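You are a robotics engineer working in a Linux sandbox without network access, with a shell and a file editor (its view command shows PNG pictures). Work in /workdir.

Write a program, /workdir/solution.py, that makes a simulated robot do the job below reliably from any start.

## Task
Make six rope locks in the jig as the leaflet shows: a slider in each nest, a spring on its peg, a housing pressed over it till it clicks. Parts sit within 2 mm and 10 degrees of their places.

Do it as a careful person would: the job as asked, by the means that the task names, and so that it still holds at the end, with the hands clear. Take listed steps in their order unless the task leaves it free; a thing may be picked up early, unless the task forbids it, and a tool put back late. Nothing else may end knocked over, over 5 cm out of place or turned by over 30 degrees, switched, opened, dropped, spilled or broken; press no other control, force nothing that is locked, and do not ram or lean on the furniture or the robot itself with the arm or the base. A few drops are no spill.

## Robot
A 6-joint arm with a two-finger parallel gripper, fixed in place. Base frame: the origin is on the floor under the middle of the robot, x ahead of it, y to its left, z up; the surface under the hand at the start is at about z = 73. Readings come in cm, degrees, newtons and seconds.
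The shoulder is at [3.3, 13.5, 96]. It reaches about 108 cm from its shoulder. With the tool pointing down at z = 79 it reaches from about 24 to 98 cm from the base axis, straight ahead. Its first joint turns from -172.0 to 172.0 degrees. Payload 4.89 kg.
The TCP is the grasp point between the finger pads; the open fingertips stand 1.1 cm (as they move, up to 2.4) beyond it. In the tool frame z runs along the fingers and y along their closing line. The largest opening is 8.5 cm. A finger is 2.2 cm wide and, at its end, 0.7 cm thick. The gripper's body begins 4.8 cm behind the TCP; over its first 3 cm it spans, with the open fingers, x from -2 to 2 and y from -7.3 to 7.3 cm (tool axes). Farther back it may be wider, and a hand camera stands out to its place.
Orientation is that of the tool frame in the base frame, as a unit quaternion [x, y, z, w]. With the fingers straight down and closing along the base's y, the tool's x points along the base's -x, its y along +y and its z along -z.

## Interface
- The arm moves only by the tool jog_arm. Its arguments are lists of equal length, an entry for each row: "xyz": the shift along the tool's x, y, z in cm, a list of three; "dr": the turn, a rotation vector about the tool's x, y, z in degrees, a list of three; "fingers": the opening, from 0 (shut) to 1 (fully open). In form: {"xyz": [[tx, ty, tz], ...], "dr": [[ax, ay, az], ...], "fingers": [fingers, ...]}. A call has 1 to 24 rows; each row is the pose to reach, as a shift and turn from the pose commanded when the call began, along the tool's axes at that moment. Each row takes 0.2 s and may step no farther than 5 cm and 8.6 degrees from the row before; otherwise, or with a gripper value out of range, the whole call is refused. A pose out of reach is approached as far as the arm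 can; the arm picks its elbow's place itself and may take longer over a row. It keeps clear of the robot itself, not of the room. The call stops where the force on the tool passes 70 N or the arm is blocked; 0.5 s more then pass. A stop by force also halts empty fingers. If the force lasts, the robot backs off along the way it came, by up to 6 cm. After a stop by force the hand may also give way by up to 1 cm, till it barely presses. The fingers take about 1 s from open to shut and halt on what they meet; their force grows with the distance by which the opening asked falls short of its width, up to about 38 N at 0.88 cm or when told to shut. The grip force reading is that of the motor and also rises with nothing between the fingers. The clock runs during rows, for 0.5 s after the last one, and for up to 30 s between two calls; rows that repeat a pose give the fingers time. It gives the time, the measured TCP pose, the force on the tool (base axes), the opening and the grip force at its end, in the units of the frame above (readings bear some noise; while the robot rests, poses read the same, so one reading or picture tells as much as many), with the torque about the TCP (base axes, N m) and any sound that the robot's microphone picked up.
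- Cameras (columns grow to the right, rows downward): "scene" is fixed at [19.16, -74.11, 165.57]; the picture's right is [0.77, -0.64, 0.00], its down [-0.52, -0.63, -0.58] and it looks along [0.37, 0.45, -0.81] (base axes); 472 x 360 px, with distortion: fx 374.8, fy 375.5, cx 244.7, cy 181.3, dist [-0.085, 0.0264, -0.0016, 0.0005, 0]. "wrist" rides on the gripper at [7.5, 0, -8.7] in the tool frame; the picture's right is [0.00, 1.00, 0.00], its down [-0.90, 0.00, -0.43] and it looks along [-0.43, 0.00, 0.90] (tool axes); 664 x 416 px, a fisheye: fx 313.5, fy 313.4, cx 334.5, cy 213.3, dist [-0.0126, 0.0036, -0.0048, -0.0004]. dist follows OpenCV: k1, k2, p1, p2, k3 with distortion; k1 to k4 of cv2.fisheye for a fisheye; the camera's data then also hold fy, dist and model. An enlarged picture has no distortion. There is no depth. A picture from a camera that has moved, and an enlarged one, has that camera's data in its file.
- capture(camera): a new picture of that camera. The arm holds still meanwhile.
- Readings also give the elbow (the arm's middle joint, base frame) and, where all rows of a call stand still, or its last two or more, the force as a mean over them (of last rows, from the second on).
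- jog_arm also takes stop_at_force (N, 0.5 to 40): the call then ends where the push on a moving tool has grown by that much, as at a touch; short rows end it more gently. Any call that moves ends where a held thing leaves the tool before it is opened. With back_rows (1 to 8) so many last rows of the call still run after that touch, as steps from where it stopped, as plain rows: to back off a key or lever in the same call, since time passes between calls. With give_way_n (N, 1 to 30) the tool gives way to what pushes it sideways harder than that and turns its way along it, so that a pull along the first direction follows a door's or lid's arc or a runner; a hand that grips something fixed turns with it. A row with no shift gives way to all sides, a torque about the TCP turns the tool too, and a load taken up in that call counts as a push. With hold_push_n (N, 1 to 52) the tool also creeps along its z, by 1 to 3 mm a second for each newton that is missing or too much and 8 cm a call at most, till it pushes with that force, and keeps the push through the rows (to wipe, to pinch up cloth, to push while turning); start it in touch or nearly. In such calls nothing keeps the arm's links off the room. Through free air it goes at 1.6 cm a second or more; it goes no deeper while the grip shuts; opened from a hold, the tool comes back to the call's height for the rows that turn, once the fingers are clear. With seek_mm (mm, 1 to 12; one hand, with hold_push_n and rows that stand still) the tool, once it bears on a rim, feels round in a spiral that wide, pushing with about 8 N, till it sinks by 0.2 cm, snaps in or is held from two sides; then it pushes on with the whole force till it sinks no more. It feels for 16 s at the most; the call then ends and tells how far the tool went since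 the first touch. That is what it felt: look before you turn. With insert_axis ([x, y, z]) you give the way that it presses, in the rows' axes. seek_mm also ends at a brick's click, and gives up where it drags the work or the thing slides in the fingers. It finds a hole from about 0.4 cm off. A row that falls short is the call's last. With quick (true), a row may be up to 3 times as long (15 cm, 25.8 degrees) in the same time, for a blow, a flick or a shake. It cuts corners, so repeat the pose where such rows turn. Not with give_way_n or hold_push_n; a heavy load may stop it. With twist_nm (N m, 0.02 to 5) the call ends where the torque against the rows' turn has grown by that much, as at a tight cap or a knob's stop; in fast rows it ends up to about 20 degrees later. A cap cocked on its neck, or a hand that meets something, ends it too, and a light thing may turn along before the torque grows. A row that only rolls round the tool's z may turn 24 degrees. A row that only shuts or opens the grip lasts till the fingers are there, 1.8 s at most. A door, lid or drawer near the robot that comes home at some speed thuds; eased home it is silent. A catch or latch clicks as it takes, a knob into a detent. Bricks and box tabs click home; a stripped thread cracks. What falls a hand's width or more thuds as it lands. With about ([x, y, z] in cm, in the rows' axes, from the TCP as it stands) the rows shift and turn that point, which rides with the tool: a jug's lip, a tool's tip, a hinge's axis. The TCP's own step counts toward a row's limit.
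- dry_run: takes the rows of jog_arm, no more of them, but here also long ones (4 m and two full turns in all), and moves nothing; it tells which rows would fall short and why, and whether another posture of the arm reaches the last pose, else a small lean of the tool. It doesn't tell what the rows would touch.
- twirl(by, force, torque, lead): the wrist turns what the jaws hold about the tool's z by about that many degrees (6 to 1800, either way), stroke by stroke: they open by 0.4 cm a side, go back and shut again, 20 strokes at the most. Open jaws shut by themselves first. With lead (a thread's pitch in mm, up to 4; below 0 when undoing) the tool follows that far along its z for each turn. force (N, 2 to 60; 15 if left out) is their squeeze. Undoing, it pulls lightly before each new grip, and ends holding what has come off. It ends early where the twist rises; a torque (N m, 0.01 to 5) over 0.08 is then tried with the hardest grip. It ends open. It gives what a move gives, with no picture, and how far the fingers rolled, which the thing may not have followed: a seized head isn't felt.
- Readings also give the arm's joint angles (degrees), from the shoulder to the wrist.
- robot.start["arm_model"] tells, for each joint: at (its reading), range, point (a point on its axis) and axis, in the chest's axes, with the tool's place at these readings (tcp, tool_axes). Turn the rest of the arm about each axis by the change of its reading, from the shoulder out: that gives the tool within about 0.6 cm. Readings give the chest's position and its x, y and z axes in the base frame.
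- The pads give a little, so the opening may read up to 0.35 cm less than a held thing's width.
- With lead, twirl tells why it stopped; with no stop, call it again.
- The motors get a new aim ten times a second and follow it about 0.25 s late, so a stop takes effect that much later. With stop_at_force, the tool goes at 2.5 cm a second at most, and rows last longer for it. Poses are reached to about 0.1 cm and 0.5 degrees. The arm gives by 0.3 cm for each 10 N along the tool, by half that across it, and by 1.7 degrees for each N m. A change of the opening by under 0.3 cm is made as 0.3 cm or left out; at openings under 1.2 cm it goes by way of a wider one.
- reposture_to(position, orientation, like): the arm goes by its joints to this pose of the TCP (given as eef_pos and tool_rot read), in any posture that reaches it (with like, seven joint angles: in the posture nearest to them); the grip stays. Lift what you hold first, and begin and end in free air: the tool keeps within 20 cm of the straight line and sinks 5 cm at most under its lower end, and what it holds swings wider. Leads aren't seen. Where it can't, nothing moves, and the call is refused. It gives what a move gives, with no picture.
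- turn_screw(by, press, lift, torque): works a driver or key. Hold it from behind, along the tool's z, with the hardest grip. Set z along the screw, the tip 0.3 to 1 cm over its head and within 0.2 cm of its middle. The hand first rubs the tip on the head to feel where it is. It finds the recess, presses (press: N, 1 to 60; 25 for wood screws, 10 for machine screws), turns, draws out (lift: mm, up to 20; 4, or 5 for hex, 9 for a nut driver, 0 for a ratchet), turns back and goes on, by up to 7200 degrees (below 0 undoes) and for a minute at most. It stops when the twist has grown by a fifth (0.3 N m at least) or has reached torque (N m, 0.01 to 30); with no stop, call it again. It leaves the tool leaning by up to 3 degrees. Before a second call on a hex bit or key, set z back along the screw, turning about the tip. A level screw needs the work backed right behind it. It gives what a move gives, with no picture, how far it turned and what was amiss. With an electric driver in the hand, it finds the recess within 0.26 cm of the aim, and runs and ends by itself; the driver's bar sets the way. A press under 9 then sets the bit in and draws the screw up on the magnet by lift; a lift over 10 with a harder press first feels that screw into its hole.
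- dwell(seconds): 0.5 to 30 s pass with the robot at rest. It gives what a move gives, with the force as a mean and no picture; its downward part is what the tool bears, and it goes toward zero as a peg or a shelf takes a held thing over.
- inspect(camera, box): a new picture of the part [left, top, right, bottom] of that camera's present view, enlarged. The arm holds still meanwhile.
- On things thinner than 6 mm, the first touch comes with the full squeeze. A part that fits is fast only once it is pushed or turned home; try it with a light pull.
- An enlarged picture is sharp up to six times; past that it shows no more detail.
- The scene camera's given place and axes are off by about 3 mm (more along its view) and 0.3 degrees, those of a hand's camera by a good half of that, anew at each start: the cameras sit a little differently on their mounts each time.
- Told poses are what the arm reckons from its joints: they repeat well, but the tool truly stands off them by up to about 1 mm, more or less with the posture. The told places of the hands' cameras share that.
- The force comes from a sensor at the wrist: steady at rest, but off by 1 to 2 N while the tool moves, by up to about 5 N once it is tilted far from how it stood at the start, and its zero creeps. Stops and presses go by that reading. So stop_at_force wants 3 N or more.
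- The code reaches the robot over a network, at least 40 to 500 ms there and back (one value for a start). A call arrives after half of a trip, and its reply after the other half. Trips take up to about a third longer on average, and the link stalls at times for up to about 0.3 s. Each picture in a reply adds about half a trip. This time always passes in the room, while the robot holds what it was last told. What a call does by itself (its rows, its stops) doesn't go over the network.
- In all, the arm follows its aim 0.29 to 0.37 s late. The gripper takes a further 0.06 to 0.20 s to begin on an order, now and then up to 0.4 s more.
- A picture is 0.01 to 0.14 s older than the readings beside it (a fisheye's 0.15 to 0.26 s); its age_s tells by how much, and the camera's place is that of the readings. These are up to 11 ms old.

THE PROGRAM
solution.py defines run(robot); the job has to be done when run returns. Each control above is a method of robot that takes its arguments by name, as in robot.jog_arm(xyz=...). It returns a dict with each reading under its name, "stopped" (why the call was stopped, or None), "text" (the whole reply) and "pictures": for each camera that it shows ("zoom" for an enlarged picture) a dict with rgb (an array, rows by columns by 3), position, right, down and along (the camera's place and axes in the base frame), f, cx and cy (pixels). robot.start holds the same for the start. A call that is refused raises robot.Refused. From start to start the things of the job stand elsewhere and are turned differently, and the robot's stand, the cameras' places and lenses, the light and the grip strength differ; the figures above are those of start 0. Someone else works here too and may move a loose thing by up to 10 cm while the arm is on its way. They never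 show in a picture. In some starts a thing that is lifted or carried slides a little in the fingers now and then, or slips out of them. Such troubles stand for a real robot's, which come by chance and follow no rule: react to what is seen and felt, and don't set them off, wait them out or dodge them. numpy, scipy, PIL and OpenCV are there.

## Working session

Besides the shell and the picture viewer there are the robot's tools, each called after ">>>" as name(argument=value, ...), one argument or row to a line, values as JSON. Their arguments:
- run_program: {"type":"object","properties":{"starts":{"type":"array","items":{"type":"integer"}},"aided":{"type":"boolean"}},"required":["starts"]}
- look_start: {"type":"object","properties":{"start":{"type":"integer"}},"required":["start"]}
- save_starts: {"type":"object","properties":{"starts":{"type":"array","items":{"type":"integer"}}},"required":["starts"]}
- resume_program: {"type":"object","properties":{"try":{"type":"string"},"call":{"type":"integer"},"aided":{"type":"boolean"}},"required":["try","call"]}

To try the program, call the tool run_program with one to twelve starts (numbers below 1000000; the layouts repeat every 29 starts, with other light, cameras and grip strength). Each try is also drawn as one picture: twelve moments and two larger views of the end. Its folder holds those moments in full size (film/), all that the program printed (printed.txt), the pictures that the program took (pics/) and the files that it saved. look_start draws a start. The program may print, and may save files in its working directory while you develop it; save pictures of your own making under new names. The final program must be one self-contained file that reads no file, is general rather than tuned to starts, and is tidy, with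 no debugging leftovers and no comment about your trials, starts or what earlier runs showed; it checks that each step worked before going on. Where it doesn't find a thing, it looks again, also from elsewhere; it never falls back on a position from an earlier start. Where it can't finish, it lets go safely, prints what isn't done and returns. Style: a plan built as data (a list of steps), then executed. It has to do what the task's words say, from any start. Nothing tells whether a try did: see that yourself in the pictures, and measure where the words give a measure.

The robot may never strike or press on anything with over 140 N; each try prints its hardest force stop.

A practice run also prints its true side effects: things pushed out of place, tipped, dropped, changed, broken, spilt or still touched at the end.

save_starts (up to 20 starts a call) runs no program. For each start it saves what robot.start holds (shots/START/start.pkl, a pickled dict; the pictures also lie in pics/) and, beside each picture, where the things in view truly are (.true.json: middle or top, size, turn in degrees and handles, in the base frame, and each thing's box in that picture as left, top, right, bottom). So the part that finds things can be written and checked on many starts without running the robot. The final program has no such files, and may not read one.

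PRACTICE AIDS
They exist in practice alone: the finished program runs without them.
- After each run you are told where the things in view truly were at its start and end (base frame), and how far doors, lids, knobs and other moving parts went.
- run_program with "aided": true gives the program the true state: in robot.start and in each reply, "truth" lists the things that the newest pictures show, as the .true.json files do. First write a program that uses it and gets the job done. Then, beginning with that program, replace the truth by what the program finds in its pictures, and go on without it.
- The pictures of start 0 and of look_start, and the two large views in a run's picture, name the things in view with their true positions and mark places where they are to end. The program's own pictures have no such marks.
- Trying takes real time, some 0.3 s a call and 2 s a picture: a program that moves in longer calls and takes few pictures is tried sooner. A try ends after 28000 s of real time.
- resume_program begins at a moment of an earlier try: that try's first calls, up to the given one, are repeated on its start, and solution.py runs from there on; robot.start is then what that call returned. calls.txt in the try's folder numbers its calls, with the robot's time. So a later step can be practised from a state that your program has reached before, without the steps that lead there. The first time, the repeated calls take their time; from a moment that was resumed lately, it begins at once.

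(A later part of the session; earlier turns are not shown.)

```bash
cd /workdir; cat src/30_arm.py src/40_bench.py
```

```text
# ---------------------------------------------------------------- the arm

FULL_OPENING = 8.53


def tip_length(opening):
    """How far the fingertips stand beyond the TCP; the fingers swing on links."""
    return 2.46 - 5.7 + np.sqrt(5.7 ** 2 - (opening / 2 - 0.6) ** 2)


def finger_boxes(opening):
    """The fingers as boxes (low corner, high corner) in the tool frame."""
    tip, inner = tip_length(opening), opening / 2
    right = [((-1.1, inner, tip - 3.8), (1.1, inner + 0.8, tip)),
             ((-1.1, inner + 0.5, tip - 3.8), (1.1, inner + 1.4, tip - 1.2)),
             ((-2.0, inner + 0.5, tip - 6.2), (2.0, inner + 3.2, tip - 3.7)),
             ((-2.0, 0.9, -8.0), (2.0, min(7.3, inner + 5.4), tip - 4.9))]
    return right + [((lo[0], -hi[1], lo[2]), (hi[0], -lo[1], hi[2])) for lo, hi in right]


BODY_BOXES = [((-3.8, -3.8, -22.0), (3.8, 3.8, -7.8)), ((-6.2, -2.2, -15.0), (-3.8, 2.2, -9.0)),
              ((3.8, -1.8, -12.0), (9.7, 1.8, -7.0))]


def box_points(low, high, spacing):
    axes = [np.linspace(a, b, int(np.ceil((b - a) / spacing)) + 1) for a, b in zip(low, high)]
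    points = np.stack(np.meshgrid(*axes), -1).reshape(-1, 3)
    return points[(np.isclose(points, low) | np.isclose(points, high)).any(1)]


@lru_cache
def hand_points(opening):
    """Points on the slim ends of the fingers, and on the bulkier rest of the hand with its camera."""
    boxes = finger_boxes(opening)
    return (np.vstack([box_points(*box, 0.3) for box in boxes[0:2] + boxes[4:6]]),
            np.vstack([box_points(*box, 1.3) for box in boxes[2:4] + boxes[6:8] + BODY_BOXES]))


WRIST_UNDERSIDE = np.array([(x, y, -np.sqrt(36 - x * x - y * y))
                            for x, y in itertools.product(np.linspace(-6, 6, 10), repeat=2) if x * x + y * y < 36])


class Kinematics:
    """Reach and posture of the arm, from the joint axes that the robot reports.

    A posture is (first joint, reach of the wrist, TCP height, wrist pitch, wrist swing, tool roll).
    """
    ROLL_LIMIT = 170.0

    def __init__(self, start):
        model = start["arm_model"]
        point, axis = np.array(model["point"]) + start["chest position"], np.array(model["axis"])
        tcp = np.array(model["tcp"]) + start["chest position"]
        side = axis[1]

        def in_plane(v):
            return np.linalg.norm(v - (v @ side) * side)
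        self.base = np.r_[point[0][:2], point[1][2]]
        self.offset = (point[5] - self.base) @ side
        self.span = in_plane(point[3] - point[1]) + in_plane(point[4] - point[3])
        self.hand = abs((tcp - point[5]) @ axis[6])
        self.link = abs((tcp - point[5]) @ axis[5])

    def posture(self, pose):
        x, z = pose[:3, 0], pose[:3, 2]
        centre = pose[:3, 3] - self.hand * z - self.base
        first = heading(centre) - np.degrees(np.arcsin(min(1.0, self.offset / np.linalg.norm(centre[:2]))))
        out, side = level(first), level(first + 90)
        link = unit(np.cross(z, side))
        return np.array([first, (centre - self.link * link) @ out, pose[2, 3],
                         np.degrees(np.arctan2(link[2], link @ out)), np.degrees(np.arcsin(np.clip(z @ side, -1, 1))),
                         np.degrees(np.arctan2(np.cross(-link, x) @ z, -link @ x))])

    def pose(self, posture):
        first, reach, height, pitch, swing, roll = posture
        axes = (turn("z", first) @ turn("y", -pitch) @ turn("x", swing) @ turn("y", 180))[:3, :3]
        origin = self.base + reach * level(first) + self.offset * level(first + 90) + axes @ [-self.link, 0, self.hand]
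        return frame(axes @ turn("z", roll)[:3, :3], np.r_[origin[:2], height])

    def wrist(self, pose):
        """The middles of the three wrist housings."""
        z = pose[:3, 2]
        side = level(self.posture(pose)[0] + 90)
        centre = pose[:3, 3] - self.hand * z
        knuckle = centre - self.link * unit(np.cross(z, side))
        return np.array([centre, knuckle, knuckle - self.offset * side])

    def spare(self, pose):
        """How much farther the arm could stretch; negative where it cannot take the pose."""
        _, reach, _, _, swing, roll = self.posture(pose)
        rise = self.wrist(pose)[1][2] - self.base[2]
        if abs(roll) > self.ROLL_LIMIT or abs(swing) > 70 or reach < (26 if rise < -7 else 19.5):
            return -1.0
        return self.span - 0.25 - np.hypot(reach, rise)

    def lifted(self, pose, height):
        """The pose with its TCP at least that high, drawn in as far as the arm's length demands."""
        if pose[2, 3] >= height:
            return pose
        posture = self.posture(pose)
        posture[2] = height
        while self.spare(self.pose(posture)) < 0 and posture[1] > 40:
            posture[1] -= 1
        return self.pose(posture)

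    def sweep(self, start, goal):
        """Poses along a way from start to goal that the joints can follow."""
        a, b = self.posture(start), self.posture(goal)
        count = int(max(gap(start, goal)[0] / 3, abs(b - a)[[0, 3, 4, 5]].max() / 6)) + 1
        return [self.pose(a + (b - a) * k / count) for k in range(1, count)] + [goal]


class Arm:
    """Moves the tool to poses in the base frame and takes pictures with the hand's camera."""

    def __init__(self, robot):
        self.robot, self.kinematics = robot, Kinematics(robot.start)
        self.clicked = False
        self._read(robot.start)
        self.aim, self.opening = self.pose, FULL_OPENING
        self.lens = robot.start["pictures"]["wrist"]
        self.mount = inverse(self.pose) @ camera_pose(self.lens)
        self.correction = np.eye(4)

    def _read(self, reply):
        self.reply = reply
        self.pose = frame(Rotation.from_quat(reply["tool_rot"]).as_matrix(), reply["eef_pos"])
        self.width, self.force = reply["grip_width"], np.array(reply["contact_force"])
        self.clicked |= any(sound in reply["text"].lower() for sound in ("snap", "click"))

    def _send(self, poses, openings, **options):
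        """Run the rows; the reason why they were cut short, or None."""
        steps = [inverse(self.aim) @ pose for pose in poses]
        self._read(self.robot.jog_arm(
            xyz=[step[:3, 3].tolist() for step in steps],
            dr=[Rotation.from_matrix(step[:3, :3]).as_rotvec(degrees=True).tolist() for step in steps],
            fingers=[float(np.clip(opening / FULL_OPENING, 0, 1)) for opening in openings], **options))
        self.opening = openings[-1]
        distance, angle = gap(poses[-1], self.pose)
        if self.reply["stopped"]:
            self.aim = self.pose
        elif np.linalg.norm(self.force) > 4:
            self.aim = poses[-1]
        else:
            self.aim = blend(poses[-1], self.pose, 0.25 if distance < 0.2 and angle < 0.8 else 1.0)
        return self.reply["stopped"]

    def follow(self, poses, opening=None, pace=4.0, **options):
        """Go through the poses at `pace` cm a row at most, then rest; tells why it stopped short."""
        rows, last = [], self.aim
        for pose in poses:
            distance, angle = gap(last, pose)
            count = int(max(distance / pace, angle / 7.5)) + 1
            rows += [blend(last, pose, k / count) for k in range(1, count + 1)]
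            last = pose
        opening = self.opening if opening is None else opening
        for chunk in np.array_split(np.array(rows), (len(rows) + 22) // 23):
            stopped = self._send([*chunk, chunk[-1]], [opening] * (len(chunk) + 1), **options)
            distance, angle = gap(chunk[-1], self.pose)
            if not stopped and (distance > 1 + 0.06 * np.linalg.norm(self.force) or angle > 5):
                stopped, self.aim = "the pose is out of reach", self.pose
            if stopped:
                return stopped
        return None

    def grip(self, opening):
        self._send([self.aim], [opening])

    def look(self, point, half, blinds=()):
        """A picture of what lies within `half` cm of the point."""
        camera, lens = self.pose @ self.mount, self.lens
        local = place(inverse(camera), point)
        angle = np.arctan2(np.linalg.norm(local[:2]), local[2])
        bent = angle * (1 + sum(k * angle ** (2 * n + 2) for n, k in enumerate(lens["dist"])))
        middle = np.array([lens["cx"], lens["cy"]]) + lens["f"] * bent * unit(local[:2])
        radius = lens["f"] * np.arctan2(half, np.linalg.norm(local))
        size = lens["rgb"].shape[1::-1]
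        box = np.r_[np.clip(middle - radius, 0, np.array(size) - 20), np.clip(middle + radius, 20, size)]
        picture = self.robot.inspect(camera="wrist", box=[int(v) for v in box])["pictures"]["zoom"]
        tool = camera_pose(picture) @ inverse(self.mount)
        fingers = [place(tool, box_points(np.array(low) - 0.03, np.array(high) + 0.03, 99))
                   for low, high in finger_boxes(self.width)]
        return View(picture, self.correction, fingers + list(blinds))


# ---------------------------------------------------------------- what is on the table

FLAT, UPSIDE_DOWN = np.eye(4), turn("x", -90)
LEVELS = (0.0, PLATE, 1.2, NEST_TOP)


def turned(attitude, period, step):
    return [turn("z", yaw) @ attitude for yaw in range(0, period, step)]


RESTING = turned(STANDING, 180, 10) + turned(FLAT, 360, 10) + turned(UPSIDE_DOWN, 180, 10)
LEANING = [pose for lean in (25, 50) for way in range(0, 360, 45)
           for pose in turned(turn(level(way), lean), 360, 15)]
TILTS = [turn(level(way), lean) for lean in range(10, 60, 10) for way in range(0, 360, 15)]
COIL_LYING = turned(FLAT, 180, 12)
NOTHING = Fit(np.eye(4), 0.0, 0.0)
SURE = 0.72
STACK = (SLIDER, SPRING, HOUSING)
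SEAT_HEIGHT = {SLIDER: 2.3, SPRING: 3.46, HOUSING: 3.26}


def best_of(fits):
    return max(fits, key=lambda found: found.score, default=NOTHING)


def same_pose(a, b):
    distance, angle = gap(a, b)
    return distance < 0.3 and angle < 6


def witnesses(first, views, shape, pose):
    """The first view and up to two more that show the part well, from other sides."""
    chosen, hull = [first], place(pose, shape.hull[::9])

    def worth(view):
        parting = min(angle_between(view.eye - pose[:3, 3], other.eye - pose[:3, 3]) for other in chosen)
        return (view.shows(hull).mean() - 0.5) * min(parting, 30)
    for _ in range(2):
        chosen += [view for view in [max(views, key=worth)] if worth(view) > 1]
    return chosen


@dataclass(eq=False)
class Part:
    """A part on the bench: loose, or in a nest, where a housing may still stand `proud` of its seat."""
    shape: Shape
    pose: np.ndarray
    score: float = 1.0
    nest: int = None
    proud: bool = False

    @property
    def centre(self):
        return self.pose[:3, 3]

    @property
    def upright(self):
        return angle_between(self.pose[:3, 1], UP) < 3

    @property
    def standing(self):
        """Whether it stands on its edge or end, roughly, and either way up."""
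        return abs(self.pose[2, 1]) > 0.9


class Bench:
    """The jig, the other fixtures and the parts, with a map of their heights over the table."""
    CELL, CORNER, SIZE = 0.1, np.array([-80.0, -60.0]), np.array([1600, 1100])
    FRONT, BACK = -38.0, 25.5
    BACKDROP = ((BACK, 17.0), (32.0, 90.0))

    def __init__(self, jig):
        self.jig, self.table, self.to_jig = jig, jig[2, 3], inverse(jig)
        self.fixtures, self.parts = [], []
        self.ground = np.zeros(self.SIZE[::-1], np.float32)
        for depth, height in self.BACKDROP:
            self.ground[int((depth - self.CORNER[1]) / self.CELL):] = height
        self.add_fixture(JIG, jig)

    # ---- heights

    def _cells(self, points):
        local = place(self.to_jig, points)
        cells = np.clip(((local[..., :2] - self.CORNER) / self.CELL).astype(int), 1, self.SIZE - 2)
        return cells[..., 1], cells[..., 0], local[..., 2]

    def _stamp(self, heights, shape, pose):
        rows, columns, z = self._cells(place(pose, shape.cloud))
        for down, across in itertools.product((0, 1), repeat=2):
            np.maximum.at(heights, (rows + down, columns + across), z.astype(np.float32))

    def add_fixture(self, shape, pose):
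        self.fixtures.append((shape, pose))
        self._stamp(self.ground, shape, pose)
        self.ground = cv2.morphologyEx(self.ground, cv2.MORPH_CLOSE, np.ones((3, 3)))
        self.shrunk, self.swollen = cv2.erode(self.ground, np.ones((7, 7))), cv2.dilate(self.ground, np.ones((3, 3)))

    def heights(self, parts):
        heights = self.ground.copy()
        for part in parts:
            self._stamp(heights, part.shape, part.pose)
        return heights

    def clearance(self, heights, points):
        """How far each point is above what lies under it."""
        rows, columns, z = self._cells(points)
        return z - heights[rows, columns]

    def screen(self, eye, points):
        """Which points a fixture hides from the eye."""
        rays = (eye - points) / (eye[2] - points[:, 2:])
        along = points + rays * np.array([0.05, 0.3, 0.6, 0.9, 1.3])[:, None, None]
        return (self.clearance(self.shrunk, along) < 0).any(0)

    def loose(self, shape=None):
        return [part for part in self.parts if part.nest is None and shape in (None, part.shape)]

    def resting(self, eye, shape, pose, levels):
        """Those poses on the line of sight, bottom at one of the levels, where the part neither sinks nor hovers."""
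        ray = (pose[:3, 3] - eye) / (eye[2] - pose[2, 3])
        moves = np.outer(shape.bottom(pose) - self.table - np.asarray(levels), ray)
        clouds = place(pose, shape.cloud[::5]) + moves[:, None]
        rests = (self.clearance(self.shrunk, clouds).min(1) > -0.1) & (self.clearance(self.swollen, clouds).min(1) < 0.1)
        return [shift(*move) @ pose for move in moves[rests]]

    # ---- fixtures

    def find_fixtures(self, views):
        maps = [EdgeMap(view, self.table + 1.2, 0.25) for view in views]
        searches = [(LEAFLET, (0, 16), 10, 12), (RACKS[0], (-22, 0), 12, 30), (RACKS[1], (22, 0), 12, 30),
                    (PEG_BAR, (35, 0), 12, 30)]
        for shape, spot, span, swing in searches:
            usual = self.jig @ shift(*spot)
            near = [edges for edges in maps if edges.view.shows(place(usual, shape.hull)).mean() > 0.2]
            matches = [edges.match(shape, usual @ turn("z", yaw), span, 150)
                       for edges in near for yaw in np.linspace(-swing, swing, 21)]
            if matches:
                found = fit(views, shape, max(matches, key=lambda m: m[0])[1], slack(1, 0.001, 0.001, 3),
                            (0.5, 0.3, 0.15, 0.1))
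                note('fixture',shape.name,found.score) #DEV
                if found.score > 0.3:
                    self.add_fixture(shape, found.pose)
        if not any(shape is LEAFLET for shape, _ in self.fixtures):
            self.keep_off_leaflet()

    def keep_off_leaflet(self):
        """While the leaflet's place is not known, block all the room behind the jig that it might take."""
        for aside in (-4, 4):
            self._stamp(self.ground, LEAFLET, self.jig @ shift(aside, 12.5))

    def unexplained(self, view, parts):
        """A mask of the picture without the fixtures' edges, the parts and what stands at the back."""
        mask, grow = view.free.copy(), 2 + 0.08 * view.typical_scale
        for shape, pose in self.fixtures:
            for slab in shape.slabs:
                corners = place(pose @ shape.axes, slab.corners())
                if shape is LEAFLET or np.ptp(slab.outline, axis=0).max() < 6:
                    view.paint(mask, corners, 0, grow)
                else:
                    for k in range(4):
                        view.paint(mask, corners[[k, (k + 1) % 4, k + 4, (k + 1) % 4 + 4]], 0, grow)
        view.paint(mask, place(self.jig, LETTERING), 0, grow)
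        for part in parts:
            view.paint(mask, place(part.pose, part.shape.hull), 0, grow + 1)
        pixels = np.dstack(np.meshgrid(*(np.arange(2, n, 4) for n in mask.shape[::-1])))
        depth = place(self.to_jig, view.cast(pixels, self.table + 2))[..., 1]
        return mask * cv2.resize(np.uint8((depth > self.FRONT) & (depth < self.BACK - 1)), mask.shape[::-1])

    # ---- parts

    def fit(self, *arguments):
        return fit(*arguments, screen=self.screen)

    def _polish(self, views, shape, rough):
        """Fit a slider or housing as it may rest: squarely on a level or, if that is clearly worse, leaning."""
        eye, reaches = views[0].eye, (0.25, 0.15, 0.08, 0.05)
        axis = max([s * rough.pose[:3, k] for k in (1, 2) for s in (1, -1)], key=lambda v: v[2])
        lean, best = angle_between(axis, UP), NOTHING
        if lean < 25:
            square = frame(turn(np.cross(axis, UP), lean)[:3, :3] @ rough.pose[:3, :3], rough.pose[:3, 3])
            best = best_of(self.fit(views, shape, option, slack(1, 0.001, 0.001, 5), reaches)
                           for option in self.resting(eye, shape, square, LEVELS))
        if best.score < 0.85:
            options = self.resting(eye, shape, rough.pose, np.arange(0, 2, 0.1))[::4]
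            leaning = best_of(self.fit(views, shape, option, slack(1, 0.2, 10, 8), (0.3,) + reaches) for option in options)
            if leaning.score > best.score + (0.06 if self._propped(eye, shape, leaning.pose) else 0.25):
                best = Fit(leaning.pose, leaning.score - 0.06, leaning.share)
        return best

    def _propped(self, eye, shape, pose):
        """Whether a fixture can hold the part in this leaning pose."""
        bottom, around = shape.bottom(pose), place(pose, 1.15 * shape.cloud[::5])
        prop = (around[:, 2] - self.clearance(self.swollen, around)).max()
        return prop > bottom + 0.1 and bool(self.resting(eye, shape, pose, bottom - self.table + np.r_[-0.2, 0, 0.2]))

    def _match_solid(self, masks, edges, spot):
        """Try the resting attitudes, then leaning ones, then tilts of the best so far, until one fits well."""
        view, best, tried = edges.view, Part(SLIDER, np.eye(4), 0.0), []
        for attitudes, count in ((RESTING, 5), (LEANING, 8), (TILTS, 12)):
            guesses = ([(best.shape, tilt @ frame(best.pose[:3, :3])) for tilt in TILTS] if attitudes is TILTS
                       else itertools.product((SLIDER, HOUSING), attitudes))
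            matches = sorted((edges.match(shape, shift(*spot) @ attitude, 1.5) + (shape,)
                              for shape, attitude in guesses), key=lambda m: -m[0])
            roughs = [(self.fit([view], shape, pose, slack(1, 0.5, 12, 10), (0.25, 0.2, 0.12, 0.08, 0.05)), shape)
                      for score, pose, shape in matches[:count] if score > 0.42]
            for rough, shape in sorted(roughs, key=lambda r: -r[0].score):
                if rough.score > 0.5 and best.score < 0.8 and not any(same_pose(rough.pose, t) for t in tried):
                    tried.append(rough.pose)
                    found = self._polish(witnesses(view, masks, shape, rough.pose), shape, rough)
                    best = max(best, Part(shape, found.pose, found.credit), key=lambda part: part.score)
            if best.score > SURE or matches[0][0] < 0.38 or (attitudes is LEANING and not best.score):
                break
        return best

    def _match_coil(self, masks, edges, spot):
        view = edges.view

        def borne_out(pose):
            fits = [find_coil(other, pose, 0.2, masks[other]) for other in witnesses(view, masks, SPRING, pose)]
            shares = np.array([found.share for found in fits]) + 1e-6
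            return Fit(fits[0].pose, shares @ [found.score for found in fits] / shares.sum(), shares.sum())

        def match(attitudes):
            rough = best_of(find_coil(view, shift(*spot) @ attitude, 0.7, masks[view]) for attitude in attitudes)
            return best_of(borne_out(option) for option in self.resting(view.eye, SPRING, rough.pose, LEVELS))
        found = match([STANDING])
        if found.score < SURE:
            lying = match(COIL_LYING)
            found = best_of([found, Fit(lying.pose, lying.score - 0.1, lying.share)])
        return Part(SPRING, found.pose, found.credit)

    def _candidates(self, view, mask, size, least):
        """Glittering spots of the picture, strongest first; the caller may blank more of the mask meanwhile."""
        radius, tried = size * view.typical_scale, np.ones_like(mask)
        for _ in range(20):
            small = cv2.resize(view.glitter * mask, None, fx=0.25, fy=0.25, interpolation=cv2.INTER_AREA)
            density = cv2.resize(cv2.GaussianBlur(small, (0, 0), radius / 4), mask.shape[::-1]) * tried
            row, column = np.unravel_index(density.argmax(), density.shape)
            if density[row, column] < least:
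                return
            cv2.circle(tried, (int(column), int(row)), int(2.2 * radius), 0, -1)
            self.density=density[row, column] #DEV
            yield view.cast([column, row], self.table + 1.3)

    def _admit(self, new):
        """Keep the better of two findings at one place, and the best six of a kind."""
        twins = [part for part in self.parts if (part.shape is SPRING) == (new.shape is SPRING)
                 and apart(new.pose, part.pose) < (0.8 if new.shape is SPRING else 1.3)]
        if all(part.nest is None and part.score < new.score for part in twins):
            self.parts = [part for part in self.parts if part not in twins] + [new]
        if sum(part.shape is new.shape for part in self.parts) > len(NESTS):
            self.parts.remove(min(self.loose(new.shape), key=lambda part: part.score))

    def study(self, views):
        """Add the parts that the pictures show."""
        for match, size, density, least in ((self._match_solid, 0.9, 0.13, 0.5), (self._match_coil, 0.3, 0.3, 0.35)):
            masks = {view: self.unexplained(view, self.parts) for view in views}
            for view in views:
                edges = EdgeMap(view, self.table + 1.3, 0.1, masks[view])
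                for spot in self._candidates(view, masks[view], size, density):
                    part = match(masks, edges, spot)
                    LOG.append((view,spot,part,self.density)) #DEV
                    if part.score > least:
                        self._admit(part)
                        for other in views if part.score > SURE else [view]:
                            other.paint(masks[other], place(part.pose, part.shape.hull), 0, 3 + 0.1 * other.typical_scale)

    def refit(self, part, view):
        """Find a loose part again, resting as before near its place; tells whether the picture bears it out."""
        mask = self.unexplained(view, [other for other in self.parts if other is not part])
        if part.shape is SPRING:
            found, least = find_coil(view, part.pose, 0.7, mask), 0.35
        else:
            square = max(abs(part.pose[2, 1:3])) > 0.9999
            rough = EdgeMap(view, part.centre[2], 0.1, mask).match(part.shape, part.pose, 0.7)[1]
            found = self.fit([view], part.shape, rough, slack(1, 0.001, 0.001, 5) if square else slack(1, 0.1, 3, 5),
                        (0.2, 0.15, 0.1, 0.06, 0.04))
            least = 0.55
        bottom = part.shape.bottom(found.pose) - self.table
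        note('refit',part.shape.name,found.score,found.share,apart(found.pose,part.pose)) #DEV
        if found.score < least or found.share < 0.5 or not (
                self.resting(view.eye, part.shape, found.pose, bottom + np.r_[-0.2, 0, 0.2]) or part.score > SURE):
            return False
        part.pose = found.pose
        return True

    def review(self, views):
        """Forget the loose parts within sight, then find what is there now."""
        self.parts = [part for part in self.parts if part.nest is not None
                      or sum(view.shows(place(part.pose, part.shape.hull)).all() for view in views) < 2]
        self.study(views)

    # ---- nests

    def seat(self, shape, nest):
        return self.jig @ shift(*NESTS[nest], SEAT_HEIGHT[shape]) @ STANDING

    def stack(self, nest):
        """The parts in the nest, lowest first."""
        return sorted((part for part in self.parts if part.nest == nest), key=lambda part: STACK.index(part.shape))

    def holds(self, shape, nest):
        return any(part.shape is shape and not part.proud for part in self.stack(nest))

    def fit_seated(self, view, shape, nest):
        return self.fit([view], shape, self.seat(shape, nest), slack(0.15, 0.001, 0.001, 0.5))

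    def shows_spring(self, view, slider):
        """Whether the coils of a spring stand out of a slider at that pose."""
        spring, mask = raised(slider, SEAT_HEIGHT[SPRING] - SEAT_HEIGHT[SLIDER]), np.zeros_like(view.free)
        view.paint(mask, place(spring, SPRING.hull * [0.8, 0.1, 0.8] + [0, 0.95, 0]), 1)
        note('coil',view.busy[mask > 0].mean() if mask.any() else -1) #DEV
        return mask.any() and view.busy[mask > 0].mean() > 0.7

    def read_nest(self, view, nest):
        """The parts that a picture of the nest's broad side shows in it, lowest first."""
        stack = [Part(shape, self.seat(shape, nest), nest=nest) for shape in STACK]
        slider = self.fit_seated(view, SLIDER, nest)
        housing = best_of(self.fit([view], HOUSING, raised(stack[2].pose, lift), slack(0.07, 0.2, 2, 1))
                          for lift in np.arange(0, 2.0, 0.3))
        note('read',nest,slider.score,housing.score,housing.pose[2,3]-stack[2].pose[2,3]) #DEV
        if housing.score > max(0.6, slider.score):
            if housing.pose[2, 3] > stack[2].centre[2] + 0.45:
                stack[2].pose, stack[2].proud = housing.pose, True
            return stack
        return stack[:1 + self.shows_spring(view, slider.pose)] if slider.score > 0.55 else []
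```

```bash
cd /workdir; cat src/50_planner.py
```

```text
# ---------------------------------------------------------------- grasps and ways

STANDOFF = 5.0
DETOUR = 10.0
BITE = {SLIDER: 1.2, SPRING: 0.7, HOUSING: 1.3}
PARKING = sorted(itertools.product(range(-32, 33, 4), range(-27, -10, 4)), key=lambda s: np.hypot(s[0], 2 * (s[1] + 13)))


def thickness(shape):
    return round(2 * shape.half[2], 2)


def top_hold(shape):
    """The part's pose in the tool frame when it is held from above, ready to be fitted."""
    depth = tip_length(thickness(shape)) - BITE[shape] + shape.half[1]
    return shift(z=depth) @ turn("z", 90 if shape is SPRING else 0) @ turn("x", -90)


def tool_axes(closing, tilt):
    """The tool pointing down, then tilted about its closing line; the camera is on top for a positive tilt."""
    down = unit(closing * closing[2] - UP)
    return frame(np.column_stack([np.cross(closing, down), closing, down])) @ turn("y", tilt)


RAISING_HOLD = inverse(shift(0, 2.2, 1.5) @ tool_axes(np.array([-1.0, 0, 0]), 55))


@dataclass
class Grasp:
    """The tool's pose as the fingers close, the part's pose in the tool frame, and how and where to set it down."""
    tool: np.ndarray
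    hold: np.ndarray
    width: float
    opening: float
    attitude: np.ndarray
    goal: np.ndarray = None

    @property
    def standoff(self):
        return self.tool @ shift(z=-STANDOFF)


class Planner:
    """Chooses poses and ways for the hand among the bench's fixtures and the given parts."""

    def __init__(self, bench, arm, parts, failed):
        self.bench, self.arm, self.kinematics, self.failed = bench, arm, arm.kinematics, failed
        heights = bench.heights(parts)
        self.bare, self.snug, self.fine, self.coarse = (cv2.dilate(heights, np.ones((n, n))) for n in (1, 3, 5, 15))

    # ---- room

    def _bulk_clearance(self, heights, tool, opening):
        wrist = (self.kinematics.wrist(tool)[:, None] + WRIST_UNDERSIDE).reshape(-1, 3)
        return self.bench.clearance(heights, np.vstack([place(tool, hand_points(round(opening, 1))[1]), wrist])).min()

    def roomy(self, tool, opening):
        """Whether the arm reaches the pose with room for all but the fingers' ends."""
        return self.kinematics.spare(tool) > 0 and self._bulk_clearance(self.coarse, tool, opening) > 0.8

    def admits(self, tool, width, opening, heights=None):
        """Whether the hand can come in along its fingers, work them between the two openings and rise."""
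        heights = self.fine if heights is None else heights
        stations = [(tool, width), (tool, opening)] + [(tool @ shift(z=-back), opening) for back in (1, 2.5)]
        return (all(self.bench.clearance(heights, place(pose, hand_points(round(at, 1))[0])).min() > 0.07
                    for pose, at in stations)
                and all(self.roomy(pose, opening) for pose in (tool, tool @ shift(z=-STANDOFF), raised(tool, 3))))

    def admits_fitting(self, shape, seat):
        """Whether a part can be brought down onto its seat and let go there."""
        over_nest = place(raised(seat, NEST_TOP - PLATE + 0.1), shape.cloud[::5])
        return (self.admits(seat @ inverse(top_hold(shape)), thickness(shape), thickness(shape) + 1.0)
                and (shape is not SLIDER or self.bench.clearance(self.fine, over_nest).min() > 0))

    def way(self, goal, opening, load=np.zeros((0, 3))):
        """Poses that lead from where the tool is to the goal, over everything; `load` is what it holds."""
        start, ceiling = self.arm.aim, np.maximum(self.coarse, 3.0)
        ends = np.vstack([hand_points(round(opening, 1))[0][::5], load])
        for height in self.bench.table + np.array([0, 10, 12, 15, 19, 24, 30, 38]):
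            up, over = (self.kinematics.lifted(pose, height) for pose in (start, goal))
            poses = self.kinematics.sweep(up, over)
            if all(self.kinematics.spare(pose) > -0.2 and self._bulk_clearance(ceiling, pose, opening) > 1.5
                   and self.bench.clearance(ceiling, place(pose, ends)).min() > 1.0 for pose in [up] + poses):
                return [up] + poses + [goal]
        raise Setback("there is no free way")

    def vantage(self, point, distance, bearing=0.0, tilts=(0, 10, 20, 30, 45, -10, -25)):
        """A pose whose camera sees the point from that far; the bearing counts from the arm's own direction."""
        facing = heading(point - self.kinematics.base) + bearing
        ceiling, ends = np.maximum(self.coarse, 3.0), hand_points(round(FULL_OPENING, 1))[0][::5]
        for tilt, slant, stretch in itertools.product(tilts, (20, 10), (1.0, 1.25, 1.5)):
            axes = (turn("z", facing) @ turn("y", 180 - tilt))[:3, :3]
            ray = level(facing) * np.sin(np.radians(slant + tilt)) - UP * np.cos(np.radians(slant + tilt))
            pose = frame(axes, point - ray * distance * stretch - axes @ self.arm.mount[:3, 3])
            if (self.kinematics.spare(pose) > 0.5 and self._bulk_clearance(self.coarse, pose, FULL_OPENING) > 3
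                    and self.bench.clearance(ceiling, place(pose, ends)).min() > 2):
                return pose
        return None

    # ---- grasps

    def _effort(self, tool):
        """A cost for turning the hand and for repeating a grasp that has failed."""
        repeats = sum(distance < 2.5 and angle < 20 for distance, angle in (gap(tool, old) for old in self.failed))
        return 0.004 * gap(tool, self.arm.aim)[1] + 6 * repeats

    def top_grasp(self, part):
        """A grasp from straight above with which an upright part can be fitted, or None."""
        hold, width = top_hold(part.shape), thickness(part.shape)
        tools = [part.pose @ turn("y", yaw) @ inverse(hold) for yaw in range(0, 360, 15 if part.shape is SPRING else 180)]
        for play, tool in itertools.product((1.2, 0.8), sorted(tools, key=self._effort) if part.upright else ()):
            if self._effort(tool) < 12 and self.admits(tool, width, width + play):
                return Grasp(tool, hold, width, width + play, STANDING)
        return None

    @staticmethod
    def _closings(part):
        """Closing lines in the part's frame, each with the pose into which the jaws turn the part, and a cost."""
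        x, y, z = np.eye(3)
        twists = [(part.pose @ turn("y" if part.standing else "z", twist), 0.15 * abs(twist))
                  for twist in (0, 12, -12, 24, -24)]
        if part.shape is SPRING and part.standing:
            return [(x, part.pose @ turn("y", yaw), 0) for yaw in range(0, 180, 12)]
        if part.shape is SPRING:
            return ([(x, pose @ turn("z", yaw), cost) for pose, cost in twists for yaw in (0, 180)]
                    + [(y, part.pose, DETOUR)])
        if part.standing:
            return [(line, pose, cost + extra) for pose, cost in twists for line, extra in ((z, 0), (x, 1.5))]
        return [(z, part.pose, 0)] + [(level(angle), part.pose, 0 if angle == 0 else 1.5 if angle == 90 else 2.5)
                                      for angle in range(0, 180, 15)]

    def _attitudes(self, part):
        """Tool directions for moving a part, each with the attitude in which it can then be set down."""
        endings = [(STANDING, 0)] + ([] if part.upright else [(FLAT, DETOUR), (turn("y", 180), DETOUR)])
        for (line, pose, cost), side in itertools.product(self._closings(part), (1, -1)):
            closing = side * pose[:3, :3] @ line
            for tilt in (0, 15, -15, 25, -25, 35, -35, 45, 55, 62) if abs(closing[2]) < 0.45 else ():
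                axes = tool_axes(closing, tilt)
                for attitude, detour in endings:
                    there = attitude[:3, :3] @ pose[:3, :3].T @ axes[:3, :3]
                    if abs(there[2, 1]) < 0.1 and there[2, 2] < -0.45 and there[2, 0] > -0.62:
                        yield pose, axes, attitude, cost + detour + 3 * abs(closing[2]) + 0.02 * abs(tilt)

    def _bites(self, part, pose, axes, attitude):
        """Places for the pads on the part, for one direction of the tool, with a cost for each."""
        shape, turning = part.shape, axes[:3, :3]
        cloud = (shape.cloud @ pose[:3, :3].T) @ turning
        low, high = cloud[:, 1].min(), cloud[:, 1].max()
        patches = cloud[cloud[:, 1] > high - 0.015], cloud[cloud[:, 1] < low + 0.015]
        cores = [(patch + patch.mean(0)) / 2 for patch in patches]
        extent = 2 * abs((shape.hull @ part.pose[:3, :3].T) @ turning[:, 1] - (low + high) / 2).max()
        tip, middle = tip_length(high - low), turning[:, 1] * (low + high) / 2
        corners = np.array([(x, y * (at / 2 + 0.8), tip_length(at))
                            for x in (-1.1, 1.1) for y in (-1, 1) for at in (high - low, extent + 1.0)])
        rise = shape.bottom(pose) - pose[2, 3] - (corners @ turning.T)[:, 2].min()
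        upward = unit(UP - turning[:, 1] * turning[2, 1])
        across = np.cross(turning[:, 1], upward)
        for height, aside in itertools.product((0.12, 0.25, 0.5, 0.9, 1.4, 1.9), np.arange(-1.8, 1.81, 0.15)):
            origin = middle + across * (aside - tip * across @ turning[:, 2])
            origin = origin + upward * (rise + height - origin[2]) / upward[2]
            on_pads = [core - origin @ turning for core in cores]
            bite = min((np.minimum(tip - on_pad[:, 2], 1.1 - abs(on_pad[:, 0])) for on_pad in on_pads), key=np.max)
            tool = frame(turning, pose[:3, 3] + origin)
            hold = inverse(tool) @ pose
            spare = place(attitude @ inverse(hold), corners)[:, 2].min() - shape.bottom(attitude)
            if bite.max() > 0.1 and spare > 0.1:
                cost = (0.4 * (height < 0.2) + 0.5 * (spare < 0.22) + 0.1 * abs(aside)
                        + 12 * max(0, 0.3 - bite.max()) - 8 * np.clip(bite, 0, 0.5).mean())
                for play, extra in ((1.0, 0), (0.65, 1.5)):
                    yield cost + extra, Grasp(tool, hold, high - low, extent + play, attitude)

    def _best_grasp(self, part, most, heights):
        ranked = []
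        for pose, axes, attitude, cost in self._attitudes(part):
            rough = shift(*part.centre) @ axes @ shift(z=-2.0)
            if cost < most and self.roomy(raised(rough, 0.5), 3.0):
                ranked.append((cost + self._effort(rough), pose, axes, attitude))
        ranked.sort(key=lambda entry: entry[0])
        best, least = None, np.inf
        for cost, pose, axes, attitude in ranked:
            if cost - 4 > least:
                break
            for extra, grasp in sorted(self._bites(part, pose, axes, attitude), key=lambda entry: entry[0])[:60]:
                if cost + extra < least and self.admits(grasp.tool, grasp.width, grasp.opening, heights):
                    grasp.goal = self.parking(part.shape, grasp)
                    if grasp.goal is not None:
                        best, least = grasp, cost + extra
                    break
        return best

    def raising_grasp(self, part):
        """A grasp that sets the part upright on a free spot, or None."""
        return self._best_grasp(part, DETOUR - 1, self.fine)

    def moving_grasp(self, part):
        """A grasp that takes the part to a free spot, upright if it can be done, or None."""
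        return self._best_grasp(part, np.inf, self.fine)

    def cramped_grasp(self, part):
        """As `moving_grasp`, but for want of room with less and less margin round the fingers."""
        grasps = (self._best_grasp(part, np.inf, heights) for heights in (self.fine, self.snug, self.bare))
        return next(filter(None, grasps), None)

    def parking(self, shape, grasp):
        """A pose on a free spot where the held part can be set down, and taken again as its next step needs."""
        attitude = grasp.attitude
        disc = np.vstack([np.c_[circle(0, 0, radius), np.zeros(40)] for radius in (0.1, 1.3, 2.6, 3.8)])
        follow_up = top_hold(shape) if attitude[2, 1] > 0.9 else RAISING_HOLD
        for spot in PARKING:
            ground = self.bench.jig @ shift(*spot, -shape.bottom(attitude))
            if self.bench.clearance(self.coarse, place(self.bench.jig @ shift(*spot), disc)).min() < -0.1:
                continue
            goals = [ground @ turn("z", yaw) @ attitude for yaw in range(0, 360, 30)]
            for goal in sorted(goals, key=lambda pose: abs(self.kinematics.posture(pose @ inverse(grasp.hold))[5])):
                sides = [goal @ turn("y", yaw) @ inverse(follow_up) for yaw in (0, 180)]
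                if (self.admits(raised(goal @ inverse(grasp.hold), 0.1), grasp.width, grasp.opening)
                        and any(tool[2, 2] < 0 and self.roomy(tool, 5.0) for tool in sides)):
                    return goal
        return None
```

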